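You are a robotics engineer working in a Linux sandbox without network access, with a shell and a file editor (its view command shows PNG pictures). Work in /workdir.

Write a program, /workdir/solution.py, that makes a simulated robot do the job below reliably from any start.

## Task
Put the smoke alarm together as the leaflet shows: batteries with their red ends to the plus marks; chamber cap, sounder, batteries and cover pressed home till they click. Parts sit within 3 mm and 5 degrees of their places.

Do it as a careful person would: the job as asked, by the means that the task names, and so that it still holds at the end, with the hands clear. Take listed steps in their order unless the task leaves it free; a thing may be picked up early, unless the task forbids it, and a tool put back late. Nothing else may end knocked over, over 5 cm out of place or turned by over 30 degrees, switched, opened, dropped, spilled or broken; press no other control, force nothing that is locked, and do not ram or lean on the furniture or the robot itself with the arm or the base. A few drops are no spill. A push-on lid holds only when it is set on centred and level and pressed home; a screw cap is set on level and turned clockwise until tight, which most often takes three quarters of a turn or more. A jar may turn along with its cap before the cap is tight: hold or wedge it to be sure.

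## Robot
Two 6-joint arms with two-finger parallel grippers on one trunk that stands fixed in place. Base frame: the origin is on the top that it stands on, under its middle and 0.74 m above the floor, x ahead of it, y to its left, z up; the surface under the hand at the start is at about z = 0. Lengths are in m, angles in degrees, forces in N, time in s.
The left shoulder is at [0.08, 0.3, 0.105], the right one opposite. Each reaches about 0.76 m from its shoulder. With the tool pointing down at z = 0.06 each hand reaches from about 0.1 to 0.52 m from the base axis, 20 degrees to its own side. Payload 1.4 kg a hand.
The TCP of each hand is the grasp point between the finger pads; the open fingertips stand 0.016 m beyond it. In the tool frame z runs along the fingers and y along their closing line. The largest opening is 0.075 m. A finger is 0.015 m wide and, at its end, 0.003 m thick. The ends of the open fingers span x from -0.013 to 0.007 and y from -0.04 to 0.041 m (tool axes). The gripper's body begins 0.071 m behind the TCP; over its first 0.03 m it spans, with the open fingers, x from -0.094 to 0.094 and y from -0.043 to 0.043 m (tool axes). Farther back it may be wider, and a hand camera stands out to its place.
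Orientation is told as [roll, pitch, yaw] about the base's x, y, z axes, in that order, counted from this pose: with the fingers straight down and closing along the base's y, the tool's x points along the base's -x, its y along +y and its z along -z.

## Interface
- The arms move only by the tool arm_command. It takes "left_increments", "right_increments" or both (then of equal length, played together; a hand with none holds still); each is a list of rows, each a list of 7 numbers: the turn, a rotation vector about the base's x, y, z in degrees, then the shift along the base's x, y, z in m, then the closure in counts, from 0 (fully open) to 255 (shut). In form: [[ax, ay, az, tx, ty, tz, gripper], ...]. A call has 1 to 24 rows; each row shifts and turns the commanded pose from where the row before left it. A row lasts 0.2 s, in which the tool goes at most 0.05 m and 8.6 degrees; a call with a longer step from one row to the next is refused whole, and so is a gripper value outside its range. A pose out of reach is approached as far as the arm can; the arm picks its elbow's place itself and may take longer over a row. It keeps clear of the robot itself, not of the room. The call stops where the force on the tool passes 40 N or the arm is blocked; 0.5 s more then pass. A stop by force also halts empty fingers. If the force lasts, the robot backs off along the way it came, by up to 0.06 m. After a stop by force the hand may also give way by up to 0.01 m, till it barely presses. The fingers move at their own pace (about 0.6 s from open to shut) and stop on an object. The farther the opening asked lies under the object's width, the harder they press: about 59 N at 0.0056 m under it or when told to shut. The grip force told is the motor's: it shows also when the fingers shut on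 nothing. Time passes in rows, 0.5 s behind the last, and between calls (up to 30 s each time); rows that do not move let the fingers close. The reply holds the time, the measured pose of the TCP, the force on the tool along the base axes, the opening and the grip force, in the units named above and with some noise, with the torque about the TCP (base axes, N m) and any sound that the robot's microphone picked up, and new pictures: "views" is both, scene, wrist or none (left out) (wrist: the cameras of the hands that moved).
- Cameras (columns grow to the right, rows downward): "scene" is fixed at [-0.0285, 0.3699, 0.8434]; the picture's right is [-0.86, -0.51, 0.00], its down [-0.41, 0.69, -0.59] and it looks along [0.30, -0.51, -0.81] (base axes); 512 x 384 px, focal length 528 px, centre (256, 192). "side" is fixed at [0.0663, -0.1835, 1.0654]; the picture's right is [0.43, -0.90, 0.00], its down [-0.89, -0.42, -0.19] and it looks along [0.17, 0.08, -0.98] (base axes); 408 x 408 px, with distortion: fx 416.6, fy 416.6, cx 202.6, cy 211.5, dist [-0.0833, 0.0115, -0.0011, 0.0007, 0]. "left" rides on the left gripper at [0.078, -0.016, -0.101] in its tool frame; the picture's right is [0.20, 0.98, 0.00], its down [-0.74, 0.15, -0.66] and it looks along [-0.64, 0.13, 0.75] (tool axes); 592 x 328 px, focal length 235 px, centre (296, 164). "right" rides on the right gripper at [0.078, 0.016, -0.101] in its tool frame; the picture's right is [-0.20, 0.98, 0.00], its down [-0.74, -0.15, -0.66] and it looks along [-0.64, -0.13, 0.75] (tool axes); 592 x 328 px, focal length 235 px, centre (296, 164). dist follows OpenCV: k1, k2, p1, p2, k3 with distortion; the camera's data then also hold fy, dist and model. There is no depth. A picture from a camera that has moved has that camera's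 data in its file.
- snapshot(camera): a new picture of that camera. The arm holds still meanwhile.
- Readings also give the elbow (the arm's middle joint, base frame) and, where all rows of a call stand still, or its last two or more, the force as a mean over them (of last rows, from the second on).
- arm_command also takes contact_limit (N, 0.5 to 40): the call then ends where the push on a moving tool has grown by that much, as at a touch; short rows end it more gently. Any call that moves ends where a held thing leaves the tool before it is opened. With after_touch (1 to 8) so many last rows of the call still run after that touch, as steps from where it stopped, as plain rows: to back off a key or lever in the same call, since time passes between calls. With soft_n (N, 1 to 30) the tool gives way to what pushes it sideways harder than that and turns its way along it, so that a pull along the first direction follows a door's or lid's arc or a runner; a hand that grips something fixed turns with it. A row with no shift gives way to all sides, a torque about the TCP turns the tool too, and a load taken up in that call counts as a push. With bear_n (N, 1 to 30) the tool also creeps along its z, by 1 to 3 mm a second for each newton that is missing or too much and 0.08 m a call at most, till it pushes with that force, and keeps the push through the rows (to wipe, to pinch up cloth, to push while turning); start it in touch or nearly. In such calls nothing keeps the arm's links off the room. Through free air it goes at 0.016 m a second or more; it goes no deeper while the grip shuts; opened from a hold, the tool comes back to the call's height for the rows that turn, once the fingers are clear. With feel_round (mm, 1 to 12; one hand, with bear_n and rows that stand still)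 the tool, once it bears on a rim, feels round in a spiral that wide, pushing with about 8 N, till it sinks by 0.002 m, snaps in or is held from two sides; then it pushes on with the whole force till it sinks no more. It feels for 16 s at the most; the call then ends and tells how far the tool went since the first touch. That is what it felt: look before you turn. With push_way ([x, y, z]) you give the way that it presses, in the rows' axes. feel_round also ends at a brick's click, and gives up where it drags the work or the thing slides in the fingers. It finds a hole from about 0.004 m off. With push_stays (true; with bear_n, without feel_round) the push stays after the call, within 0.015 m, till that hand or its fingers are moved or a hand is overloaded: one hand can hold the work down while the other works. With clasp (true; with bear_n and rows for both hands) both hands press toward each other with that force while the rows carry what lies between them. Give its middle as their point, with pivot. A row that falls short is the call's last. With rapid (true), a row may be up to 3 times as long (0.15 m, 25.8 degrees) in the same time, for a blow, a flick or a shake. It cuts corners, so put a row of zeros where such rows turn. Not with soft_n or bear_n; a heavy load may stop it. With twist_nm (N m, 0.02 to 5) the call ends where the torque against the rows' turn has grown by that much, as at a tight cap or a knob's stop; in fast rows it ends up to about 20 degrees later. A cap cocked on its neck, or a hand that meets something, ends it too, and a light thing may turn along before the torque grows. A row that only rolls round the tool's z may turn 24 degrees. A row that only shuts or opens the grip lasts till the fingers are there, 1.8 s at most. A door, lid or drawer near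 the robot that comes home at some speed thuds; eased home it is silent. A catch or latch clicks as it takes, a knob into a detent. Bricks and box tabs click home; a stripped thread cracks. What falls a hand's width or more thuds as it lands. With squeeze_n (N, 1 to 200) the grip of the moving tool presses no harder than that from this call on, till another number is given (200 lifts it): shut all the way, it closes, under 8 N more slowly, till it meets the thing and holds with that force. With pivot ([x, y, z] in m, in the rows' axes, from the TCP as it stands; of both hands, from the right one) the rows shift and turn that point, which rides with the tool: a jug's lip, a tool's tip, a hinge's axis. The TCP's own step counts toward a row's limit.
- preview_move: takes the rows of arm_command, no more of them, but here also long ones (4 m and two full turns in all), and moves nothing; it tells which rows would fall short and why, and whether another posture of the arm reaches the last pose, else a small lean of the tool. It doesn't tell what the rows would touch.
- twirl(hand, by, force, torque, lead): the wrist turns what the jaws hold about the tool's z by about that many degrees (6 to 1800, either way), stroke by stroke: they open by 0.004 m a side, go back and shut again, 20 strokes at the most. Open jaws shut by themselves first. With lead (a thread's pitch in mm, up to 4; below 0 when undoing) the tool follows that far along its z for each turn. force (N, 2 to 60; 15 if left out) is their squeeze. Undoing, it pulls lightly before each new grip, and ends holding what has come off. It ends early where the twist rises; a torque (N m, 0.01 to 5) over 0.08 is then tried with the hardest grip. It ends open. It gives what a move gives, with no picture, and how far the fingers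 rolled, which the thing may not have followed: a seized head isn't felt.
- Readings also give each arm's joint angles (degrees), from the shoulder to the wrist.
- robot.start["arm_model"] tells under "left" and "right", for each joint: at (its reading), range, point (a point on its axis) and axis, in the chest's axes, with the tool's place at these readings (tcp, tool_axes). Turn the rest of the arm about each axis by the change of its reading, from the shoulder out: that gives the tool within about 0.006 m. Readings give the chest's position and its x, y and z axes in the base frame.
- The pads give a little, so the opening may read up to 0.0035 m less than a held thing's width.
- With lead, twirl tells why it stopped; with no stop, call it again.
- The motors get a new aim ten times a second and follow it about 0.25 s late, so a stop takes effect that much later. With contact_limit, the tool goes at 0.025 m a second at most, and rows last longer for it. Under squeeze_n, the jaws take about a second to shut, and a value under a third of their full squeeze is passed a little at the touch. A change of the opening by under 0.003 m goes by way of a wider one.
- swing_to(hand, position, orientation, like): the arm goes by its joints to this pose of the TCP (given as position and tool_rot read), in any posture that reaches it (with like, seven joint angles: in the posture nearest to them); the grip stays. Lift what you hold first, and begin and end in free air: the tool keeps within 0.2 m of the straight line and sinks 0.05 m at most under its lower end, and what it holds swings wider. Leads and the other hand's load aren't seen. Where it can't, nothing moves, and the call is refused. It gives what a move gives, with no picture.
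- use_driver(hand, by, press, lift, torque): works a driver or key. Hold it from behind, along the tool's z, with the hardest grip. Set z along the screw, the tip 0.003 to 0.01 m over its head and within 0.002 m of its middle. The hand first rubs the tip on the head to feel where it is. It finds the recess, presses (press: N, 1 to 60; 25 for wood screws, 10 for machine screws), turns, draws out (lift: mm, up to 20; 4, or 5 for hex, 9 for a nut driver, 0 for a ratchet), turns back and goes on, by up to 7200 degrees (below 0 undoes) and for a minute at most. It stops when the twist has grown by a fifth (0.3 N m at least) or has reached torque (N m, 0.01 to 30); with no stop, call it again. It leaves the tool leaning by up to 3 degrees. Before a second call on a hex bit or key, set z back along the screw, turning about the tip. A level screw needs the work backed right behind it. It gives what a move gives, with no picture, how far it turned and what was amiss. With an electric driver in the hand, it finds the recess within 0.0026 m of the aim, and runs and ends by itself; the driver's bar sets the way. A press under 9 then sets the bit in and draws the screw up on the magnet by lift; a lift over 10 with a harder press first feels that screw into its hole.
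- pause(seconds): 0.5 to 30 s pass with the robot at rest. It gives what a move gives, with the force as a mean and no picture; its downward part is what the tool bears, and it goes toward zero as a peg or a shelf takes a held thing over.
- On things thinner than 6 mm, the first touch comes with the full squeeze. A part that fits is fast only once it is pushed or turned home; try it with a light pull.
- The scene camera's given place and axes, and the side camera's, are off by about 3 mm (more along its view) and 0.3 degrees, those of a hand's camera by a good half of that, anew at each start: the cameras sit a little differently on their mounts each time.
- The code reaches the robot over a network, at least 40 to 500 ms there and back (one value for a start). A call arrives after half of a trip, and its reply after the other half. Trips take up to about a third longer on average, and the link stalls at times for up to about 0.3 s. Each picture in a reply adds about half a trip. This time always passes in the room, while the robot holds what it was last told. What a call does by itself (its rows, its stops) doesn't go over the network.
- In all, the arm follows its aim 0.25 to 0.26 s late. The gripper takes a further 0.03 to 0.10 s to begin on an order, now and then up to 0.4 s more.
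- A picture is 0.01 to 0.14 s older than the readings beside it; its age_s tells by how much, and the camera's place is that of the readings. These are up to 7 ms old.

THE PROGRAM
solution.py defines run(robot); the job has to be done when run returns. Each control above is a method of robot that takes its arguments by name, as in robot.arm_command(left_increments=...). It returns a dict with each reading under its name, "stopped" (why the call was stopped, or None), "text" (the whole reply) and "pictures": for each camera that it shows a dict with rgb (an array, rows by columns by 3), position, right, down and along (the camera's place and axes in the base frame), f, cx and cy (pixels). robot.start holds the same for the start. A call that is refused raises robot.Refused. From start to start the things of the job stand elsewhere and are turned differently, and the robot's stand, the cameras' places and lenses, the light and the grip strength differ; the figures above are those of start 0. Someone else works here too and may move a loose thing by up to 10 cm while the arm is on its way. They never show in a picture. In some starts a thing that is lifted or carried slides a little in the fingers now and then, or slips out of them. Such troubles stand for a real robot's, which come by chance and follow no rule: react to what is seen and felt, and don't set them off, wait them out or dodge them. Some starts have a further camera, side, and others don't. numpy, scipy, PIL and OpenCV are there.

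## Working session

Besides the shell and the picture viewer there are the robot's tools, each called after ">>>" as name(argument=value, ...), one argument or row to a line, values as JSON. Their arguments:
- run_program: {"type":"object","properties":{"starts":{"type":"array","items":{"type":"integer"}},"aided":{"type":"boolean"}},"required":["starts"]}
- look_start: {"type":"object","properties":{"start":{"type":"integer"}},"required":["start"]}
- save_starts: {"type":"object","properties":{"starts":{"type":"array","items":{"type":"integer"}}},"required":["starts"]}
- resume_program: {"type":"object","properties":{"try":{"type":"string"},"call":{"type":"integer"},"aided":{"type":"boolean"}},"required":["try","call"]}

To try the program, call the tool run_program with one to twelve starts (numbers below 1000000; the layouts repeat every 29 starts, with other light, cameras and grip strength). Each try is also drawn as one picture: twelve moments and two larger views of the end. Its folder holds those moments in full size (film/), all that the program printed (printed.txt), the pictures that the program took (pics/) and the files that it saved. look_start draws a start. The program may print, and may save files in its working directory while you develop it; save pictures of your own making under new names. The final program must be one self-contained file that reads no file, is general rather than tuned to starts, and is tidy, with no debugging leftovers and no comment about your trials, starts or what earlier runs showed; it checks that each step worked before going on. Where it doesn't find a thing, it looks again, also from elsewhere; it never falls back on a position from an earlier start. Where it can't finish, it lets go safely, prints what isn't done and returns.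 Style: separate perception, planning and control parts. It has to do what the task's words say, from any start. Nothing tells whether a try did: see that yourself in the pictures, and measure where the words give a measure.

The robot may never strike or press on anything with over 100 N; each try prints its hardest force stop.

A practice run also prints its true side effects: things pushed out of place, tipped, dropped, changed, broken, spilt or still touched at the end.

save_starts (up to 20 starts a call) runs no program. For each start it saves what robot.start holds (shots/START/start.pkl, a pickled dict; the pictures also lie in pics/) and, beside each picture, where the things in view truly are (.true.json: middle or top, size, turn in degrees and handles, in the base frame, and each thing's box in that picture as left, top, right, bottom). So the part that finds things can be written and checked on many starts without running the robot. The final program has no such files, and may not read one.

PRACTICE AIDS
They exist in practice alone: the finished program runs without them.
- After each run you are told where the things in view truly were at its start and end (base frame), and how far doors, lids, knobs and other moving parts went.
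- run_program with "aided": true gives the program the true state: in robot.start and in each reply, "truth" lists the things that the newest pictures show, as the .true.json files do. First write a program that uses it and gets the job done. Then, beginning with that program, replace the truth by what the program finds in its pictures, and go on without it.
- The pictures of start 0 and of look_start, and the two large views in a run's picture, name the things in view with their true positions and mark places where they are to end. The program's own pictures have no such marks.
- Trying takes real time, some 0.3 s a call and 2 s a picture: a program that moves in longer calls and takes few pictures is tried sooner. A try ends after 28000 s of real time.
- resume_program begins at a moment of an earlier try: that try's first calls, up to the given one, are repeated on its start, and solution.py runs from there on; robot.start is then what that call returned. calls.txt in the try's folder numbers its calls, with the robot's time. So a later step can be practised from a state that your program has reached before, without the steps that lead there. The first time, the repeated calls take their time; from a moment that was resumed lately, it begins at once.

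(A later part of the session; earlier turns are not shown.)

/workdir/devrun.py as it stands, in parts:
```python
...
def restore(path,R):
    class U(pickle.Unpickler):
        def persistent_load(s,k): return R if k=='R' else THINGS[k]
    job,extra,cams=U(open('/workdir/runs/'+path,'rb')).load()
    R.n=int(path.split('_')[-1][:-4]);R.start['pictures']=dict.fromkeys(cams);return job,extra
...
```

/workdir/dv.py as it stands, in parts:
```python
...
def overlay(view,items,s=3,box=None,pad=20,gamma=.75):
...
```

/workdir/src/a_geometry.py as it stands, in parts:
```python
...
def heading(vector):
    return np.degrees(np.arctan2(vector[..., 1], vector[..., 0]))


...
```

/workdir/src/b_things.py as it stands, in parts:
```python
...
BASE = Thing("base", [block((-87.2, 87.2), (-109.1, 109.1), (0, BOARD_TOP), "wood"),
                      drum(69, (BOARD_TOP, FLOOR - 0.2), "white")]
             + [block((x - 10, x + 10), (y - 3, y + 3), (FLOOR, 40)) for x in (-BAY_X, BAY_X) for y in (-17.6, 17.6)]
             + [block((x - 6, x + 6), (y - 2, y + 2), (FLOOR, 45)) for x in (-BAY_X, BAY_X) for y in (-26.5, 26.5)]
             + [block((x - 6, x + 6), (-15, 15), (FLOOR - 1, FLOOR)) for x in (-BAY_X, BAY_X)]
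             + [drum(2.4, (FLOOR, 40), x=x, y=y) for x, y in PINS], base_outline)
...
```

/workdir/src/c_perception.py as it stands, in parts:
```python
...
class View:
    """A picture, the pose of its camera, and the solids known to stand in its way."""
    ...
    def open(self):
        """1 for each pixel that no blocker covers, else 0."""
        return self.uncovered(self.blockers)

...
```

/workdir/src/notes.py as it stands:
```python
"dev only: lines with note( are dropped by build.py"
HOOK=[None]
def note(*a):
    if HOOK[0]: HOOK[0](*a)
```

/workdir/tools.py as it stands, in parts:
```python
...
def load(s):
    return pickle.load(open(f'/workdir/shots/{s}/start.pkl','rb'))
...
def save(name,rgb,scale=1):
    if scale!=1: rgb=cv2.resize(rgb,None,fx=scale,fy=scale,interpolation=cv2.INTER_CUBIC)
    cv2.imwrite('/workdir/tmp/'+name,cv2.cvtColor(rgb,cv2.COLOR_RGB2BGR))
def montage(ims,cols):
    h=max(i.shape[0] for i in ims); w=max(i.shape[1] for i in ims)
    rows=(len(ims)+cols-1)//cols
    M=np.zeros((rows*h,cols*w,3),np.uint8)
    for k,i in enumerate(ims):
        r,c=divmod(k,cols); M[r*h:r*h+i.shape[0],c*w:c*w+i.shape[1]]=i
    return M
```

```bash
cd /workdir; cut -c1-260 runs/027_start23/dev.txt | head -70; echo; echo ------; cut -c1-260 runs/027_start52/dev.txt | head -50
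```

```text
6 stock first board:7/0(t0.7,d14) screen:6(t0.8,d10) cap:4(t0.8,d11) sounder:3(t0.8,d11) plunger:6(t0.8,d12) battery:11/-1(t0.8,d14) battery:6/-1(t0.8,d12) cover:9(t0.9,d14) rest:4(t0.8,d15) leaflet:4
checkpoint 6
===== circuit board
19 calibrated right [-0.05  0.15  1.37 -0.9   0.18 -1.41  7.06  2.9   5.63 -0.15 -0.29]
19 t=41 cpu=16 PLAN right circuit board final from [-254.   87.    0.] to [ 0.  0. 31.] merit 9.5 open 55 tips [  0. -32.  12.] cost 8.0
23 stock hover board:2/0(t0.8,d4) screen:8(t0.8,d9) cap:11(t0.8,d5) sounder:6(t0.8,d7) plunger:6(t0.8,d12) battery:11/-1(t0.8,d14) battery:6/-1(t0.8,d12) cover:9(t0.9,d14) rest:9(t0.8,d5) leaflet:?
23 look circuit board [-0.35 -0.07  2.57  0.18  0.42  0.23] 0.89 
25 look circuit board [ 0.28 -0.46  0.13  0.18  0.34 -0.19] 0.90 
27 look circuit board [ 0.01 -0.42  0.51 -0.18  0.19 -0.07] 0.89 
31  hold [-0.03 -0.38 -0.04  0.07 -0.02 -0.19] 0.90 at [-27.33  15.42  16.25] open 30.0 true [-262.    86.2   22. ] yaw -73.0 tilt 0
   ! 33 arm_command stopped in row 4 (right hand): the force on the tool passed its limit at 47 N (the readings are from after the stop); the commanded pose is now the measured one ['stopped in row 4 (right hand): the force on the tool passed its limit at 47 N
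33 Setback: the right arm was stopped on its way
   ! 35 preview_move None ["right hand would fall short: row 3, 4, 6, 7, 8, 9, 10, 11, 12, 13 (row 3: the arm would meet the robot's body; short by 0.004 m and 0.0 degrees; no clear posture reaches the last pose from here)"]
35 barred (3, array([ 80.94,   1.38, 129.52,  68.47,  87.59,   4.28]), np.float64(11.192384026810323))
35 Setback: there is no free way for the right arm
   ! 37 preview_move None ["right hand would fall short: row 3, 4, 6, 7, 8, 9, 10, 11, 12, 13 (row 3: the arm would meet the robot's body; short by 0.004 m and 0.0 degrees; no clear posture reaches the last pose from here)"]
37 barred (3, array([ 80.94,   1.39, 129.49,  68.5 ,  87.59,   4.28]), np.float64(11.283072199790652))
37 Setback: there is no free way for the right arm
   ! 39 preview_move None ["right hand would fall short: row 3, 4, 6, 7, 8, 9, 10, 11, 12, 13 (row 3: the arm would meet the robot's body; short by 0.004 m and 0.0 degrees; no clear posture reaches the last pose from here)"]
39 barred (3, array([ 80.94,   1.39, 129.49,  68.5 ,  87.59,   4.28]), np.float64(11.283072199790652))
39 Setback: there is no free way for the right arm
   ! 41 preview_move None ["right hand would fall short: row 3, 4, 5, 7, 8, 9, 10, 11, 12, 13 (row 3: the arm would meet the robot's body; short by 0.004 m and 0.0 degrees; no clear posture reaches the last pose from here)"]
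41 barred (3, array([ 80.92,   1.39, 129.48,  68.5 ,  87.6 ,   4.26]), np.float64(11.326341493748437))
41 Setback: there is no free way for the right arm
   ! 43 preview_move None ["right hand would fall short: row 3, 4, 5, 7, 8, 9, 10, 11, 12, 13 (row 3: the arm would meet the robot's body; short by 0.004 m and 0.0 degrees; no clear posture reaches the last pose from here)"]
43 barred (3, array([ 80.92,   1.28, 129.52,  68.47,  87.6 ,   4.27]), np.float64(11.321440610813937))
43 Setback: there is no free way for the right arm
   ! 45 preview_move None ["right hand would fall short: row 3, 4, 5, 7, 8, 9, 10, 11, 12, 13 (row 3: the arm would meet the robot's body; short by 0.004 m and 0.0 degrees; no clear posture reaches the last pose from here)"]
45 barred (3, array([ 80.93,   1.3 , 129.5 ,  68.48,  87.6 ,   4.27]), np.float64(11.41159808565321))
45 Setback: there is no free way for the right arm
   ! 47 preview_move None ["right hand would fall short: row 3, 4, 5, 7, 8, 9, 10, 11, 12, 13 (row 3: the arm would meet the robot's body; short by 0.004 m and 0.0 degrees; no clear posture reaches the last pose from here)"]
47 barred (3, array([ 80.93,   1.3 , 129.5 ,  68.48,  87.6 ,   4.27]), np.float64(11.41159808565321))
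47 Setback: there is no free way for the right arm
   ! 49 preview_move None ["right hand would fall short: row 3, 4, 5, 7, 8, 9, 10, 11, 12, 13 (row 3: the arm would meet the robot's body; short by 0.004 m and 0.0 degrees; no clear posture reaches the last pose from here)"]
49 barred (3, array([ 80.93,   1.29, 129.49,  68.5 ,  87.6 ,   4.27]), np.float64(11.412418692936015))
49 Setback: there is no free way for the right arm
   ! 51 preview_move None ["right hand would fall short: row 3, 4, 5, 7, 8, 9, 10, 11, 12, 13 (row 3: the arm would meet the robot's body; short by 0.004 m and 0.0 degrees; no clear posture reaches the last pose from here)"]
51 barred (3, array([ 80.9 ,   1.29, 129.48,  68.5 ,  87.61,   4.25]), np.float64(11.455756182819457))
51 Setback: there is no free way for the right arm
   ! 53 preview_move None ["right hand would fall short: row 3, 4, 5, 7, 8, 9, 10, 11, 12, 13 (row 3: the arm would meet the robot's body; short by 0.004 m and 0.0 degrees; no clear posture reaches the last pose from here)"]
53 barred (3, array([ 80.9 ,   1.32, 129.46,  68.5 ,  87.61,   4.25]), np.float64(11.545879973584874))
53 Setback: there is no free way for the right arm
   ! 55 preview_move None ["right hand would fall short: row 3, 4, 5, 7, 8, 9, 10, 11, 12, 13 (row 3: the arm would meet the robot's body; short by 0.004 m and 0.0 degrees; no clear posture reaches the last pose from here)"]
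55 barred (3, array([ 80.9 ,   1.32, 129.46,  68.5 ,  87.61,   4.25]), np.float64(11.545879973584874))
55 Setback: there is no free way for the right arm
   ! 57 preview_move None ["right hand would fall short: row 3, 4, 5, 7, 8, 9, 10, 11, 12, 13 (row 3: the arm would meet the robot's body; short by 0.004 m and 0.0 degrees; no clear posture reaches the last pose from here)"]
57 barred (3, array([ 80.9 ,   1.31, 129.45,  68.53,  87.61,   4.25]), np.float64(11.54685842401782))
57 Setback: there is no free way for the right arm
   ! 59 preview_move None ["right hand would fall short: row 3, 4, 5, 7, 8, 9, 10, 11, 12, 13 (row 3: the arm would meet the robot's body; short by 0.004 m and 0.0 degrees; no clear posture reaches the last pose from here)"]
59 barred (3, array([ 80.9 ,   1.31, 129.45,  68.53,  87.61,   4.25]), np.float64(11.54685842401782))
59 Setback: there is no free way for the right arm
   ! 61 preview_move None ["right hand would fall short: row 3, 4, 5, 7, 8, 9, 10, 11, 12, 13 (row 3: the arm would meet the robot's body; short by 0.004 m and 0.0 degrees; no clear posture reaches the last pose from here)"]
61 barred (3, array([ 80.9 ,   1.31, 129.45,  68.53,  87.61,   4.25]), np.float64(11.54685842401782))
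61 Setback: there is no free way for the right arm
   ! 63 preview_move None ["right hand would fall short: row 3, 4, 5, 7, 8, 9, 10, 11, 12, 13 (row 3: the arm would meet the robot's body; short by 0.004 m and 0.0 degrees; no clear posture reaches the last pose from here)"]
63 barred (3, array([ 80.88,   1.31, 129.44,  68.53,  87.62,   4.23]), np.float64(11.590262462468452))
63 Setback: there is no free way for the right arm
   ! 65 preview_move None ["right hand would fall short: row 3, 4, 5, 7, 8, 9, 10, 11, 12, 13 (row 3: the arm would meet the robot's body; short by 0.003 m and 0.0 degrees; no clear posture reaches the last pose from here)"]
65 barred (3, array([ 80.88,   1.3 , 129.43,  68.55,  87.62,   4.23]), np.float64(11.591399783268791))
65 Setback: there is no free way for the right arm
   ! 67 preview_move None ["right hand would fall short: row 3, 4, 5, 7, 8, 9, 10, 11, 12, 13 (row 3: the arm would meet the robot's body; short by 0.003 m and 0.0 degrees; no clear posture reaches the last pose from here)"]
67 barred (3, array([ 80.84,   1.29, 129.43,  68.55,  87.6 ,   4.28]), np.float64(11.563905126358783))
67 Setback: there is no free way for the right arm
   ! 69 preview_move None ["right hand would fall short: row 3, 4, 5, 7, 8, 9, 10, 11, 12, 13 (row 3: the arm would meet the robot's body; short by 0.003 m and 0.0 degrees; no clear posture reaches the last pose from here)"]
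69 barred (3, array([ 80.84,   1.31, 129.41,  68.55,  87.6 ,   4.29]), np.float64(11.653986682110109))
69 Setback: there is no free way for the right arm
   ! 71 preview_move None ["right hand would fall short: row 3, 4, 5, 7, 8, 9, 10, 11, 12, 13 (row 3: the arm would meet the robot's body; short by 0.003 m and 0.0 degrees; no clear posture reaches the last pose from here)"]
71 barred (3, array([ 80.84,   1.31, 129.41,  68.55,  87.6 ,   4.29]), np.float64(11.653986682110109))
71 Setback: there is no free way for the right arm
   ! 73 preview_move None ["right hand would fall short: row 3, 4, 5, 7, 8, 9, 10, 11, 12, 13 (row 3: the arm would meet the robot's body; short by 0.003 m and 0.0 degrees; no clear posture reaches the last pose from here)"]

------
6 stock first board:4/0(t0.6,d12) screen:3(t0.6,d14) cap:1(t0.7,d13) sounder:2(t0.8,d13) plunger:1(t0.9,d11) battery:5/0(t0.9,d18) battery:1/1(t0.8,d12) cover:5(t0.9,d18) rest:5(t0.8,d19) leaflet:4
checkpoint 6
===== circuit board
19 calibrated right [ 0.22  0.38  0.95 -0.41 -0.05 -1.27 -1.84  0.16  3.64 -0.22 -0.62]
19 t=41 cpu=19 PLAN right circuit board final from [-252.   83.   -0.] to [-0. -0. 31.] merit 7.7 open 55 tips [  0. -32.  12.] cost 8.0
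23 stock hover board:8/-1(t0.7,d4) screen:5(t0.7,d9) cap:5(t0.9,d5) sounder:5(t0.8,d7) plunger:1(t0.9,d11) battery:5/0(t0.9,d18) battery:1/1(t0.8,d12) cover:5(t0.9,d18) rest:3(t0.8,d5) leaflet:?
23 look circuit board [-0.06  1.33  1.63 -0.14  0.3  -1.28] 0.85 
25 look circuit board [-0.13 -0.42  0.36  0.1   0.41 -0.04] 0.89 
27 look circuit board [ 1.42 -0.17 -0.11  0.    0.03 -0.33] 0.89 
36  hold [ 0.49 -0.38 -0.57  0.23  0.   -0.83] 0.90 at [-28.35  15.82  16.84] open 29.8 true [-251.1   87.2   22. ] yaw -72.0 tilt 0
   ! 38 arm_command stopped in row 5 (right hand): the force on the tool passed its limit at 46 N (the readings are from after the stop); the commanded pose is now the measured one ['stopped in row 5 (right hand): the force on the tool passed its limit at 46 N
38 Setback: the right arm was stopped on its way
   ! 40 preview_move None ["right hand would fall short: row 3, 4, 6, 7, 8, 9, 10, 11, 12, 13 (row 3: the arm would meet the robot's body; short by 0.004 m and 0.0 degrees; no clear posture reaches the last pose from here)"]
40 barred (3, array([ 80.22,   0.32, 129.96,  68.38,  87.21,   3.81]), np.float64(10.479329935167542))
40 Setback: there is no free way for the right arm
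   ! 42 preview_move None ["right hand would fall short: row 3, 4, 6, 7, 8, 9, 10, 11, 12, 13 (row 3: the arm would meet the robot's body; short by 0.004 m and 0.0 degrees; no clear posture reaches the last pose from here)"]
42 barred (3, array([ 80.22,   0.31, 129.95,  68.4 ,  87.21,   3.81]), np.float64(10.481365399307315))
   ! 43 preview_move None ["right hand would fall short: row 16, 18, 20, 22 (row 16: the arm would meet the robot's body; short by 0.003 m and 0.0 degrees; no clear posture reaches the last pose from here)"]
43 barred (16, array([ 79.99,  -2.39, 127.68,  73.45,  86.99,   4.61]), np.float64(10.20625233177362))
43 Setback: there is no free way for the right arm
   ! 45 preview_move None ["right hand would fall short: row 3, 4, 6, 7, 8, 9, 10, 11, 12, 13 (row 3: the arm would meet the robot's body; short by 0.004 m and 0.0 degrees; no clear posture reaches the last pose from here)"]
45 barred (3, array([ 80.16,   0.23, 129.93,  68.4 ,  87.2 ,   3.85]), np.float64(10.676988601550022))
   ! 46 preview_move None ["right hand would fall short: row 16, 18, 20, 22 (row 16: the arm would meet the robot's body; short by 0.004 m and 0.0 degrees; no clear posture reaches the last pose from here)"]
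46 barred (16, array([ 79.99,  -2.39, 127.68,  73.45,  86.99,   4.61]), np.float64(10.20625233177362))
46 Setback: there is no free way for the right arm
   ! 48 preview_move None ["right hand would fall short: row 3, 4, 6, 7, 8, 9, 10, 11, 12, 13 (row 3: the arm would meet the robot's body; short by 0.004 m and 0.0 degrees; no clear posture reaches the last pose from here)"]
48 barred (3, array([ 80.12,   0.25, 129.88,  68.43,  87.22,   3.81]), np.float64(10.85868065217469))
   ! 49 preview_move None ["right hand would fall short: row 16, 18, 20, 22 (row 16: the arm would meet the robot's body; short by 0.004 m and 0.0 degrees; no clear posture reaches the last pose from here)"]
49 barred (16, array([ 79.99,  -2.39, 127.68,  73.45,  86.99,   4.61]), np.float64(10.20625233177362))
49 Setback: there is no free way for the right arm
   ! 51 preview_move None ["right hand would fall short: row 3, 4, 6, 7, 8, 9, 10, 11, 12, 13 (row 3: the arm would meet the robot's body; short by 0.004 m and 0.0 degrees; no clear posture reaches the last pose from here)"]
51 barred (3, array([ 80.05,   0.27, 129.84,  68.46,  87.24,   3.74]), np.float64(11.08608544036008))
   ! 52 preview_move None ["right hand would fall short: row 16, 18, 20, 22 (row 16: the arm would meet the robot's body; short by 0.004 m and 0.0 degrees; no clear posture reaches the last pose from here)"]
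52 barred (16, array([ 79.99,  -2.39, 127.68,  73.45,  86.99,   4.61]), np.float64(10.20625233177362))
52 Setback: there is no free way for the right arm
   ! 54 preview_move None ["right hand would fall short: row 3, 4, 6, 7, 8, 9, 10, 11, 12, 13 (row 3: the arm would meet the robot's body; short by 0.004 m and 0.0 degrees; no clear posture reaches the last pose from here)"]
54 barred (3, array([ 80.02,   0.26, 129.82,  68.48,  87.25,   3.72]), np.float64(11.112520729422172))
   ! 55 preview_move None ["right hand would fall short: row 16, 18, 20, 22 (row 16: the arm would meet the robot's body; short by 0.004 m and 0.0 degrees; no clear posture reaches the last pose from here)"]
55 barred (16, array([ 79.99,  -2.39, 127.68,  73.45,  86.99,   4.61]), np.float64(10.188062550022089))
55 Setback: there is no free way for the right arm
   ! 57 preview_move None ["right hand would fall short: row 3, 4, 6, 7, 8, 9, 10, 11, 12, 13 (row 3: the arm would meet the robot's body; short by 0.004 m and 0.0 degrees; no clear posture reaches the last pose from here)"]
57 barred (3, array([ 80.02,   0.24, 129.79,  68.53,  87.25,   3.72]), np.float64(11.11866040596523))
   ! 58 preview_move None ["right hand would fall short: row 16, 18, 20, 22 (row 16: the arm would meet the robot's body; short by 0.004 m and 0.0 degrees; no clear posture reaches the last pose from here)"]
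58 barred (16, array([ 79.99,  -2.39, 127.68,  73.45,  86.99,   4.61]), np.float64(10.188062550022089))
58 Setback: there is no free way for the right arm
   ! 60 preview_move None ["right hand would fall short: row 3, 4, 6, 7, 8, 9, 10, 11, 12, 13 (row 3: the arm would meet the robot's body; short by 0.004 m and 0.0 degrees; no clear posture reaches the last pose from here)"]
60 barred (3, array([ 79.99,   0.22, 129.81,  68.54,  87.26,   3.69]), np.float64(11.0750353869593))
   ! 61 preview_move None ["right hand would fall short: row 16, 18, 20, 22 (row 16: the arm would meet the robot's body; short by 0.004 m and 0.0 degrees; no clear posture reaches the last pose from here)"]
61 barred (16, array([ 79.99,  -2.39, 127.68,  73.45,  86.99,   4.61]), np.float64(10.188062550022089))
61 Setback: there is no free way for the right arm
```

```bash
cd /workdir; grep -v "^ *$" runs/027_start41/dev.txt | cut -c1-220 | awk '/=====/{c++} c>=2' | head -80; echo; echo ------; cut -c1-260 runs/027_start117/dev.txt | head -40
```

```text
===== insect screen
50 t=92 cpu=27 PLAN right insect screen RELAY from [-167.   -0.   -0.] to [-70. 175.   0.] merit 10.4 open 62 tips [0. 0. 2.] cost 6.0
   ! 52 preview_move None ["right hand would fall short: row 19, 20, 21, 22, 23, 24 (row 19: the arm would meet the robot's body; short by 0.011 m and 1.0 degrees; another posture of the arm reaches the last pose)"]
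52 barred (19, array([ 91.62,  -3.98, 128.9 ,  71.72,  87.73,   9.71]), np.float64(5.956880169909667))
52 Setback: there is no free way for the right arm
68 calibrated left [ 7.09  0.42  0.37 -1.98 -1.15 -1.6  49.58 11.83  4.42  0.16  0.19]
71 t=147 cpu=42 PLAN right insect screen RELAY from [-167.   -0.   -0.] to [-70. 175.   0.] merit 4.7 open 54 tips [0. 0. 2.] cost 13.0
   ! 73 preview_move None ["right hand would fall short: row 20, 21, 22, 23, 24 (row 20: the arm would meet the robot's body; short by 0.013 m and 1.0 degrees; another posture of the arm reaches the last pose)"]
73 barred (20, array([125.08,  13.23, 124.93,  77.64, 102.33, -12.  ]), np.float64(8.082382599085953))
73 Setback: there is no free way for the right arm
76 t=154 cpu=45 PLAN left insect screen RELAY from [-167.   -0.   -0.] to [-35. 175.   0.] merit 3.8 open 62 tips [0. 0. 2.] cost 13.0
   ! 78 preview_move None ["left hand would fall short: row 23, 24 (row 23: the arm would meet the robot's body; short by 0.003 m and 0.0 degrees; another posture of the arm reaches the last pose)"]
78 barred (23, array([ 88.72,  26.11, 103.71,  11.61,  85.41,  -5.61]), np.float64(6.545740974423083))
78 Setback: there is no free way for the left arm
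81 t=160 cpu=48 PLAN right insect screen RELAY from [-167.   -0.   -0.] to [-70. 175.   0.] merit -1.6 open 62 tips [0. 0. 2.] cost 6.0
   ! 83 preview_move None ["right hand would fall short: row 18, 19, 20, 21, 22, 24 (row 18: the arm would meet the robot's body; short by 0.008 m and 0.0 degrees; another posture of the arm reaches the last pose)"]
83 barred (18, array([ 91.62,  -3.98, 128.9 ,  71.72,  87.73,   9.71]), np.float64(5.969765738433381))
83 Setback: there is no free way for the right arm
84 t=163 cpu=50 PLAN right insect screen RELAY from [-167.   -0.   -0.] to [-35. 175.   0.] merit -4.0 open 48 tips [0. 0. 2.] cost 11.0
   ! 86 preview_move None ["right hand would fall short: row 19, 20, 21, 22, 23, 24 (row 19: the arm would meet the robot's body; short by 0.011 m and 0.0 degrees; another posture of the arm reaches the last pose)"]
86 barred (19, array([123.5 ,   2.99, 127.87,  74.85, 100.59, -15.22]), np.float64(8.839199048318754))
86 Setback: there is no free way for the right arm
89 t=174 cpu=55 PLAN left insect screen RELAY from [-167.   -0.   -0.] to [-35. 175.   0.] merit -8.2 open 62 tips [0. 0. 2.] cost 13.0
   ! 90 preview_move None ["left hand would fall short: row 23, 24 (row 23: the arm would meet the robot's body; short by 0.004 m and 0.0 degrees; another posture of the arm reaches the last pose)"]
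90 barred (23, array([ 88.72,  26.11, 103.71,  11.61,  85.41,  -5.61]), np.float64(6.545740974423111))
90 Setback: there is no free way for the left arm
93 t=181 cpu=58 PLAN right insect screen RELAY from [-167.   -0.   -0.] to [-70. 175.   0.] merit -12.9 open 54 tips [0. 0. 2.] cost 13.0
   ! 95 preview_move None ["right hand would fall short: row 20, 21, 22, 23, 24 (row 20: the arm would meet the robot's body; short by 0.013 m and 1.0 degrees; another posture of the arm reaches the last pose)"]
95 barred (20, array([125.08,  13.23, 124.93,  77.64, 102.33, -12.  ]), np.float64(8.075376512677572))
95 Setback: there is no free way for the right arm
96 t=184 cpu=61 PLAN right insect screen RELAY from [-167.   -0.   -0.] to [-70. 175.   0.] merit -13.6 open 62 tips [0. 0. 2.] cost 6.0
   ! 98 preview_move None ["right hand would fall short: row 18, 19, 20, 21, 22, 24 (row 18: the arm would meet the robot's body; short by 0.01 m and 0.0 degrees; another posture of the arm reaches the last pose)"]
98 barred (18, array([ 91.62,  -3.98, 128.9 ,  71.72,  87.73,   9.71]), np.float64(5.950502139034462))
98 Setback: there is no free way for the right arm
101 t=193 cpu=63 PLAN left insect screen RELAY from [-167.   -0.   -0.] to [-35. 175.   0.] merit -20.2 open 62 tips [0. 0. 2.] cost 13.0
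   ! 102 preview_move None ["left hand would fall short: row 23 (row 23: the arm would meet the robot's body; short by 0.004 m and 0.0 degrees; another posture of the arm reaches the last pose)"]
102 barred (23, array([ 88.72,  26.11, 103.71,  11.61,  85.41,  -5.61]), np.float64(6.545740974423154))
102 Setback: there is no free way for the left arm
105 t=198 cpu=66 PLAN right insect screen RELAY from [-167.   -0.   -0.] to [-35. 175.   0.] merit -21.6 open 48 tips [0. 0. 2.] cost 11.0
   ! 107 preview_move None ["right hand would fall short: row 19, 20, 21, 22, 23, 24 (row 19: the arm would meet the robot's body; short by 0.009 m and 1.0 degrees; another posture of the arm reaches the last pose)"]
107 barred (19, array([123.5 ,   2.99, 127.87,  74.85, 100.59, -15.22]), np.float64(8.831740886936473))
107 Setback: there is no free way for the right arm
108 t=202 cpu=68 PLAN right insect screen RELAY from [-167.   -0.   -0.] to [-35. 175.   0.] merit -25.7 open 62 tips [0. 0. 2.] cost 6.0
   ! 110 preview_move None ["right hand would fall short: row 18, 19, 20, 21, 22, 24 (row 18: the arm would meet the robot's body; short by 0.008 m and 0.0 degrees; another posture of the arm reaches the last pose)"]
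110 barred (18, array([ 91.62,  -3.98, 128.9 ,  71.72,  87.73,   9.71]), np.float64(5.956880169909539))
110 Setback: there is no free way for the right arm
111 t=207 cpu=71 PLAN right insect screen RELAY from [-167.   -0.   -0.] to [-70. 175.   0.] merit -30.4 open 54 tips [0. 0. 2.] cost 13.0
   ! 113 preview_move None ["right hand would fall short: row 19, 20, 21, 22, 23, 24 (row 19: the arm would meet the robot's body; short by 0.004 m and 2.0 degrees; another posture of the arm reaches the last pose)"]
113 barred (19, array([125.11,  12.01, 123.77,  80.03, 102.31, -11.98]), np.float64(10.94204497921885))
113 Setback: there is no free way for the right arm
116 t=216 cpu=73 PLAN left insect screen RELAY from [-167.   -0.   -0.] to [-35. 175.   0.] merit -32.2 open 62 tips [0. 0. 2.] cost 13.0
   ! 117 preview_move None ["left hand would fall short: row 23 (row 23: the arm would meet the robot's body; short by 0.004 m and 0.0 degrees; another posture of the arm reaches the last pose)"]
117 barred (23, array([ 88.72,  26.11, 103.71,  11.61,  85.41,  -5.61]), np.float64(6.5457409744232535))
117 Setback: there is no free way for the left arm
120 t=221 cpu=76 PLAN right insect screen RELAY from [-167.   -0.   -0.] to [-35. 175.   0.] merit -37.7 open 62 tips [0. 0. 2.] cost 6.0
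   ! 122 preview_move None ["right hand would fall short: row 18, 19, 20, 21, 22, 23, 24 (row 18: the arm would meet the robot's body; short by 0.01 m and 0.0 degrees; another posture of the arm reaches the last pose)"]
122 barred (18, array([ 91.62,  -3.98, 128.9 ,  71.72,  87.73,   9.71]), np.float64(5.982823884873561))
122 Setback: there is no free way for the right arm
123 t=224 cpu=78 PLAN right insect screen RELAY from [-167.   -0.   -0.] to [-35. 175.   0.] merit -39.1 open 48 tips [0. 0. 2.] cost 11.0
   ! 125 preview_move None ["right hand would fall short: row 19, 20, 21, 22, 23, 24 (row 19: the arm would meet the robot's body; short by 0.009 m and 1.0 degrees; another posture of the arm reaches the last pose)"]
125 barred (19, array([123.5 ,   2.99, 127.87,  74.85, 100.59, -15.22]), np.float64(8.839199048318804))
125 Setback: there is no free way for the right arm
128 t=233 cpu=81 PLAN left insect screen RELAY from [-167.   -0.   -0.] to [-35. 175.   0.] merit -44.2 open 62 tips [0. 0. 2.] cost 13.0
   ! 129 preview_move None ["left hand would fall short: row 23, 24 (row 23: the arm would meet the robot's body; short by 0.004 m and 0.0 degrees; another posture of the arm reaches the last pose)"]
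129 barred (23, array([ 88.72,  26.11, 103.71,  11.61,  85.41,  -5.61]), np.float64(6.545740974423339))
129 Setback: there is no free way for the left arm
132 t=239 cpu=84 PLAN right insect screen RELAY from [-167.   -0.   -0.] to [-70. 175.   0.] merit -47.9 open 54 tips [0. 0. 2.] cost 13.0
   ! 134 preview_move None ["right hand would fall short: row 20, 21, 22, 23, 24 (row 20: the arm would meet the robot's body; short by 0.013 m and 1.0 degrees; another posture of the arm reaches the last pose)"]
134 barred (20, array([125.08,  13.23, 124.93,  77.64, 102.33, -12.  ]), np.float64(8.075376512677572))
134 Setback: there is no free way for the right arm
135 t=242 cpu=86 PLAN right insect screen RELAY from [-167.   -0.   -0.] to [-35. 175.   0.] merit -49.7 open 62 tips [0. 0. 2.] cost 6.0
   ! 137 preview_move None ["right hand would fall short: row 18, 19, 20, 21, 22, 24 (row 18: the arm would meet the robot's body; short by 0.008 m and 0.0 degrees; another posture of the arm reaches the last pose)"]
137 barred (18, array([ 91.62,  -3.98, 128.9 ,  71.72,  87.73,   9.71]), np.float64(5.944167296457167))
137 Setback: there is no free way for the right arm
140 t=251 cpu=88 PLAN left insect screen RELAY from [-167.   -0.   -0.] to [-35. 175.   0.] merit -56.2 open 62 tips [0. 0. 2.] cost 13.0
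   ! 141 preview_move None ["left hand would fall short: row 23, 24 (row 23: the arm would meet the robot's body; short by 0.004 m and 0.0 degrees; another posture of the arm reaches the last pose)"]
141 barred (23, array([ 88.72,  26.11, 103.71,  11.61,  85.41,  -5.61]), np.float64(6.545740974423396))
141 Setback: there is no free way for the left arm
144 t=256 cpu=91 PLAN right insect screen RELAY from [-167.   -0.   -0.] to [-35. 175.   0.] merit -56.6 open 48 tips [0. 0. 2.] cost 11.0
   ! 146 preview_move None ["right hand would fall short: row 19, 20, 21, 22, 23, 24 (row 19: the arm would meet the robot's body; short by 0.009 m and 1.0 degrees; another posture of the arm reaches the last pose)"]

------
4 stock first board:None screen:None cap:None sounder:None plunger:None battery:None battery:None cover:None rest:4(t0.8,d11) leaflet:None
checkpoint 4
===== circuit board
33 Setback: the right camera cannot make out the base
62 Setback: the right camera cannot make out the base
91 Setback: the right camera cannot make out the base
120 Setback: the right camera cannot make out the base
149 Setback: the right camera cannot make out the base
178 Setback: the right camera cannot make out the base
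207 Setback: the right camera cannot make out the base
236 Setback: the right camera cannot make out the base
265 Setback: the right camera cannot make out the base
294 Setback: the right camera cannot make out the base
323 Setback: the right camera cannot make out the base
352 Setback: the right camera cannot make out the base
381 Setback: the right camera cannot make out the base
411 Setback: the right camera cannot make out the base
440 Setback: the right camera cannot make out the base
470 Setback: the right camera cannot make out the base
499 Setback: the right camera cannot make out the base
528 Setback: the right camera cannot make out the base
557 Setback: the right camera cannot make out the base
586 Setback: the right camera cannot make out the base
615 Setback: the right camera cannot make out the base
644 Setback: the right camera cannot make out the base
673 Setback: the right camera cannot make out the base
702 Setback: the right camera cannot make out the base
Traceback (most recent call last):
  File "/workdir/devrun.py", line 88, in drive
    k==7 and report(job,R);checkpoint(job,R,k);say('=====',st[0].name);job.install(*st)
                                                                       ~~~~~~~~~~~^^^^^
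  File "/workdir/src/f_job.py", line 327, in install
    raise Setback("the %s could not be fitted" % part.name)
a_geometry.Setback: the circuit board could not be fitted

TRUE cover[ -5. -10.  27.] y-163 t0 z[ 0. 55.];
END calls 705 t 1548.3 cpu 295.714939186
```

```bash
cd /workdir; head -12 runs/027_start41/dev.txt | cut -c1-330; grep -n "stock\|calibrated" runs/027_start41/dev.txt | cut -c1-330 | head; ls runs/027_start41 runs/027_start117 runs/027_start117/pics | head -50; cat lv.py dv.py tools.py
```

```text
6 stock first board:22/-3(t0.4,d33) screen:1(t0.7,d16) cap:None sounder:None plunger:22(t0.6,d30) battery:3/2(t0.9,d14) battery:0/-5(t0.8,d17) cover:0(t0.9,d14) rest:0(t0.8,d14) leaflet:3
checkpoint 6
===== circuit board
19 calibrated right [ -7.91  -0.55  -1.67   4.53  -0.53  -1.39  -8.09  13.91 -10.36  -0.51  -0.01]
19 t=38 cpu=18 PLAN right circuit board final from [-32. 225.   0.] to [ 0.  0. 31.] merit 18.6 open 55 tips [  0. -32.  12.] cost 2.0
23 stock hover board:21/7(t0.8,d4) screen:1(t0.7,d16) cap:30(t0.8,d8) sounder:31(t0.9,d4) plunger:13(t0.9,d5) battery:40/10(t0.6,d6) battery:33/8(t0.8,d5) cover:0(t0.9,d14) rest:0(t0.8,d14) leaflet:3
23 look circuit board [-1.34 -0.55  0.76  0.43  0.14  0.47] 0.96 
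25 look circuit board [ 1.49 -0.03 -0.24  0.27  0.09 -0.42] 0.94 
27 look circuit board [ 0.66 -0.04 -0.21  0.08 -0.01 -0.03] 0.90 
35  hold [-0.59 -0.36 -0.38  0.17  0.22  0.06] 0.88 at [-28.48  -8.59  28.06] open 28.9 true [-53.8 225.4  28. ] yaw -156.0 tilt 0
38  hold [-0.13 -0.14  0.17  0.15 -0.03  0.07] 0.83 at [-28.61  -8.73  28.23] open 28.9 true [ 5.4  7.3 62. ] yaw -90.0 tilt 1
38  bearings [-1.57 -0.4   1.33 -0.21  0.16 -0.07]
1:6 stock first board:22/-3(t0.4,d33) screen:1(t0.7,d16) cap:None sounder:None plunger:22(t0.6,d30) battery:3/2(t0.9,d14) battery:0/-5(t0.8,d17) cover:0(t0.9,d14) rest:0(t0.8,d14) leaflet:3
4:19 calibrated right [ -7.91  -0.55  -1.67   4.53  -0.53  -1.39  -8.09  13.91 -10.36  -0.51  -0.01]
6:23 stock hover board:21/7(t0.8,d4) screen:1(t0.7,d16) cap:30(t0.8,d8) sounder:31(t0.9,d4) plunger:13(t0.9,d5) battery:40/10(t0.6,d6) battery:33/8(t0.8,d5) cover:0(t0.9,d14) rest:0(t0.8,d14) leaflet:3
30:68 calibrated left [ 7.09  0.42  0.37 -1.98 -1.15 -1.6  49.58 11.83  4.42  0.16  0.19]
runs/027_start117:
calls.txt
dev.txt
film
film.png
log.pkl
pics
printed.txt
solution.py
state_4.pkl

runs/027_start117/pics:
000_left.json
000_left.png
000_right.json
000_right.png
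000_scene.json
000_scene.png
000_side.json
000_side.png
003_scene.json
003_scene.png
004_scene.json
004_scene.png
008_right.json
008_right.png
012_right.json
012_right.png
017_right.json
017_right.png
022_right.json
022_right.png
026_right.json
026_right.png
030_right.json
030_right.png
034_right.json
034_right.png
038_right.json
038_right.png
042_right.json
042_right.png
046_right.json
046_right.png
050_right.json
050_right.png
055_right.json
055_right.png
060_right.json
060_right.png
from dv import *
def views(run):
    L=pickle.load(open(f'/workdir/runs/{run}/log.pkl','rb'))
    for l in L: l['v']=View(l['pic'],l['C'],[Solid(c,None,p) for c,p in l['blockers']])
    return L
TH={t.name:t for t in NAMES.values()}
def crop(l,box=(200,60,420,260),s=3,ov=True):
    it=[]
    if ov and l['tag'] in('look','hold'): it=[(TH[l['name']],l['T'])]
    return overlay(l['v'],it,s,box)
"dev helpers"
import sys;sys.path.insert(0,'/workdir/src');sys.path.insert(0,'/workdir')
import pickle,json,time,glob
from c_perception import *
from tools import *
np.set_printoptions(precision=2,suppress=True,linewidth=200)
def readq(d,h):
    T=pose(Rotation.from_euler('xyz',d[h+'_tool_rot'],degrees=True).as_matrix()@DOWN[:3,:3],1000*np.array(d[h+'_position']))
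    return inverse(SIDES[h],T)
def overlay(view,items,s=3,box=None,pad=20,gamma=.75):
    im=cv2.resize((255*(view.rgb/255)**gamma).astype(np.uint8),None,fx=s,fy=s,interpolation=cv2.INTER_CUBIC);U=[]
    for th,T in items:
        o=visible_outline(view,th,T)
        if not len(o): continue
        uv=view.project(apply(T,o[:,:3]));U.append(uv)
        f,n,px=find_edges(view,moved(o,T),2);ok=f&(np.abs(((px-uv)*n).sum(1))<.7)
        for p,k in zip((uv+.5)*s-.5,ok): cv2.circle(im,(int(p[0]*16),int(p[1]*16)),16,(0,255,255) if k else (255,0,255),-1,cv2.LINE_AA,4)
    if box=='auto' and U:
        u=U[0];box=np.r_[np.maximum(u.min(0)-pad,0),u.max(0)+pad].astype(int)
    if box is not None and not isinstance(box,str): im=im[box[1]*s:box[3]*s,box[0]*s:box[2]*s]
    return im
NAMES={'circuit board':CIRCUIT,'insect screen':SCREEN,'chamber cap':CAP,'sounder':SOUNDER,'red test plunger':PLUNGER,'blue battery':BATTERY,'alarm cover':COVER}
def tpose(t):
    c=1000*np.array(t['centre']);return standing(c[0],c[1],t['yaw']+90,max(0,c[2]-500*t['size'][2]) if c[2]-500*t['size'][2]>2 else 0)
def tboard(tr):
    r=[t for t in tr if t['name']=='battery rest'][0]
    return standing(1000*r['centre'][0],1000*r['centre'][1],r['yaw']+90)@shift(56,185)
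def bundle(groups,make,par,free,reaches=(4,3,2,2,2,2),sig=3.):
    """groups: list of dict(views,T,T0,spread,[arg]); make(par,arg)->Thing"""
    par=dict(par);p0=dict(par);probes=np.vstack([np.zeros(6),0.01*np.eye(6)])
    for reach in reaches:
        H=np.eye(len(free))/sig**2;g=np.array([par[k]-p0[k] for k in free])/sig**2;R=[]
        ths={}
        def mk(k,arg):
            if (k,arg) not in ths:
                p=dict(par)
                if k: p[k]+=.01
                ths[k,arg]=make(p,arg)
            return ths[k,arg]
        for G in groups:
            th=mk(None,G.get('arg'));G['T'],G['share']=fit(G['views'],th,G['T0'],G['spread'],(reach,),G['T']);T=G['T']
            A=[];B=[];r=[]
            for v in G['views']:
                eye=apply(inv(T),v.eye);o=th.outline(eye);vis=~hidden(eye,o[:,:3],th.solids,-.6)&v.sees(apply(T,o[:,:3]))
                if not vis.any(): continue
                f,n,px=find_edges(v,moved(o,T),reach);f&=vis
                res=lambda TT,oo:((v.project(apply(TT,oo[f,:3]))-px[f])*n[f]).sum(-1)
                m=res(nudged(T,probes),o);r.append(m[0]);B.append((m[1:]-m[0])/.01)
                a=[]
                for k in free:
                    oo=mk(k,G.get('arg')).outline(eye);a.append((res(T,oo)-m[0])/.01 if len(oo)==len(o) else 0*m[0])
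                A.append(np.array(a))
            if not r: continue
            A,B,r=np.hstack(A),np.hstack(B),np.hstack(r);w=1/(1+(5*r/reach)**2)/(.3*reach)**2;R.append(r)
            S=np.diag(1/np.square(G['spread']));K=inv((B*w)@B.T+S);AB=(A*w)@B.T
            H+=(A*w)@A.T-AB@K@AB.T;g+=(A*w)@r-AB@K@((B*w)@r+S@gap(G['T0'],T))
        d=-np.linalg.solve(H,g)
        for k,x in zip(free,d): par[k]+=x
        print(reach,'med',np.median(np.abs(np.hstack(R))).round(3),'share',np.mean([G['share'] for G in groups]).round(2))
    print(', '.join(f'{k}={par[k]:.2f}({s:.2f})' for k,s in zip(free,np.sqrt(np.diag(inv(H))))))
    return par
import pickle, json, numpy as np, cv2
def load(s):
    return pickle.load(open(f'/workdir/shots/{s}/start.pkl','rb'))
def truth(s):
    import glob
    out={}
    for f in sorted(glob.glob(f'/workdir/shots/{s}/pics/*.true.json')):
        for t in json.load(open(f))['things']:
            out[(t['name'],tuple(t['centre']))]=t
    return list(out.values())
def save(name,rgb,scale=1):
    if scale!=1: rgb=cv2.resize(rgb,None,fx=scale,fy=scale,interpolation=cv2.INTER_CUBIC)
    cv2.imwrite('/workdir/tmp/'+name,cv2.cvtColor(rgb,cv2.COLOR_RGB2BGR))
def montage(ims,cols):
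    h=max(i.shape[0] for i in ims); w=max(i.shape[1] for i in ims)
    rows=(len(ims)+cols-1)//cols
    M=np.zeros((rows*h,cols*w,3),np.uint8)
    for k,i in enumerate(ims):
        r,c=divmod(k,cols); M[r*h:r*h+i.shape[0],c*w:c*w+i.shape[1]]=i
    return M
```

```bash
cd /workdir; cat > q5.py <<'EOF'
from devrun import *
class RR: 
    start={}
    n=0
import sys
ims=[]
for run,st in (('027_start41','state_6.pkl'),('027_start117','state_4.pkl')):
    R=RR();R.start={}
    job,k=restore(run+'/'+st,R)
    B=job.bench.base
    print(run,B[:3,3],heading(B[:3,0]))
    s=int(run.split('start')[-1])%29
    print(' ref',[ (b[0][:3,3].round(),round(heading(b[0][:3,0]),1)) for b in [pickle.load(open('/workdir/tmp/boards.pkl','rb'))[s]]])
    for f in sorted(glob.glob(f'/workdir/runs/{run}/pics/00[3-6]_s*.png'))[:2]:
        p=json.load(open(f[:-4]+'.json'));p['rgb']=cv2.imread(f)[...,::-1]
        print(f,list(p)[:12])
        ims.append(overlay(View(p),[(BASE,B)],2))
save('a.png',montage(ims,2))
EOF
cd tmp; rm -f a.png; python3 ../q5.py 2>&1 | tail -20 || true
```

```text
027_start41 [ 212.66 -196.55   -0.  ] -7.564453098563559
 ref [(array([ 219., -188.,    0.]), np.float64(-0.3))]
/workdir/runs/027_start41/pics/003_scene.png ['position', 'right', 'down', 'along', 'f', 'cx', 'cy', 'age_s', 'rgb']
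/workdir/runs/027_start41/pics/004_side.png ['position', 'right', 'down', 'along', 'f', 'cx', 'cy', 'fy', 'dist', 'model', 'age_s', 'rgb']
027_start117 [ 504.69 -327.62   -0.  ] -48.74931206074369
 ref [(array([322., -97.,   0.]), np.float64(-0.1))]
/workdir/runs/027_start117/pics/003_scene.png ['position', 'right', 'down', 'along', 'f', 'cx', 'cy', 'age_s', 'rgb']
/workdir/runs/027_start117/pics/004_scene.png ['position', 'right', 'down', 'along', 'f', 'cx', 'cy', 'age_s', 'rgb']
```

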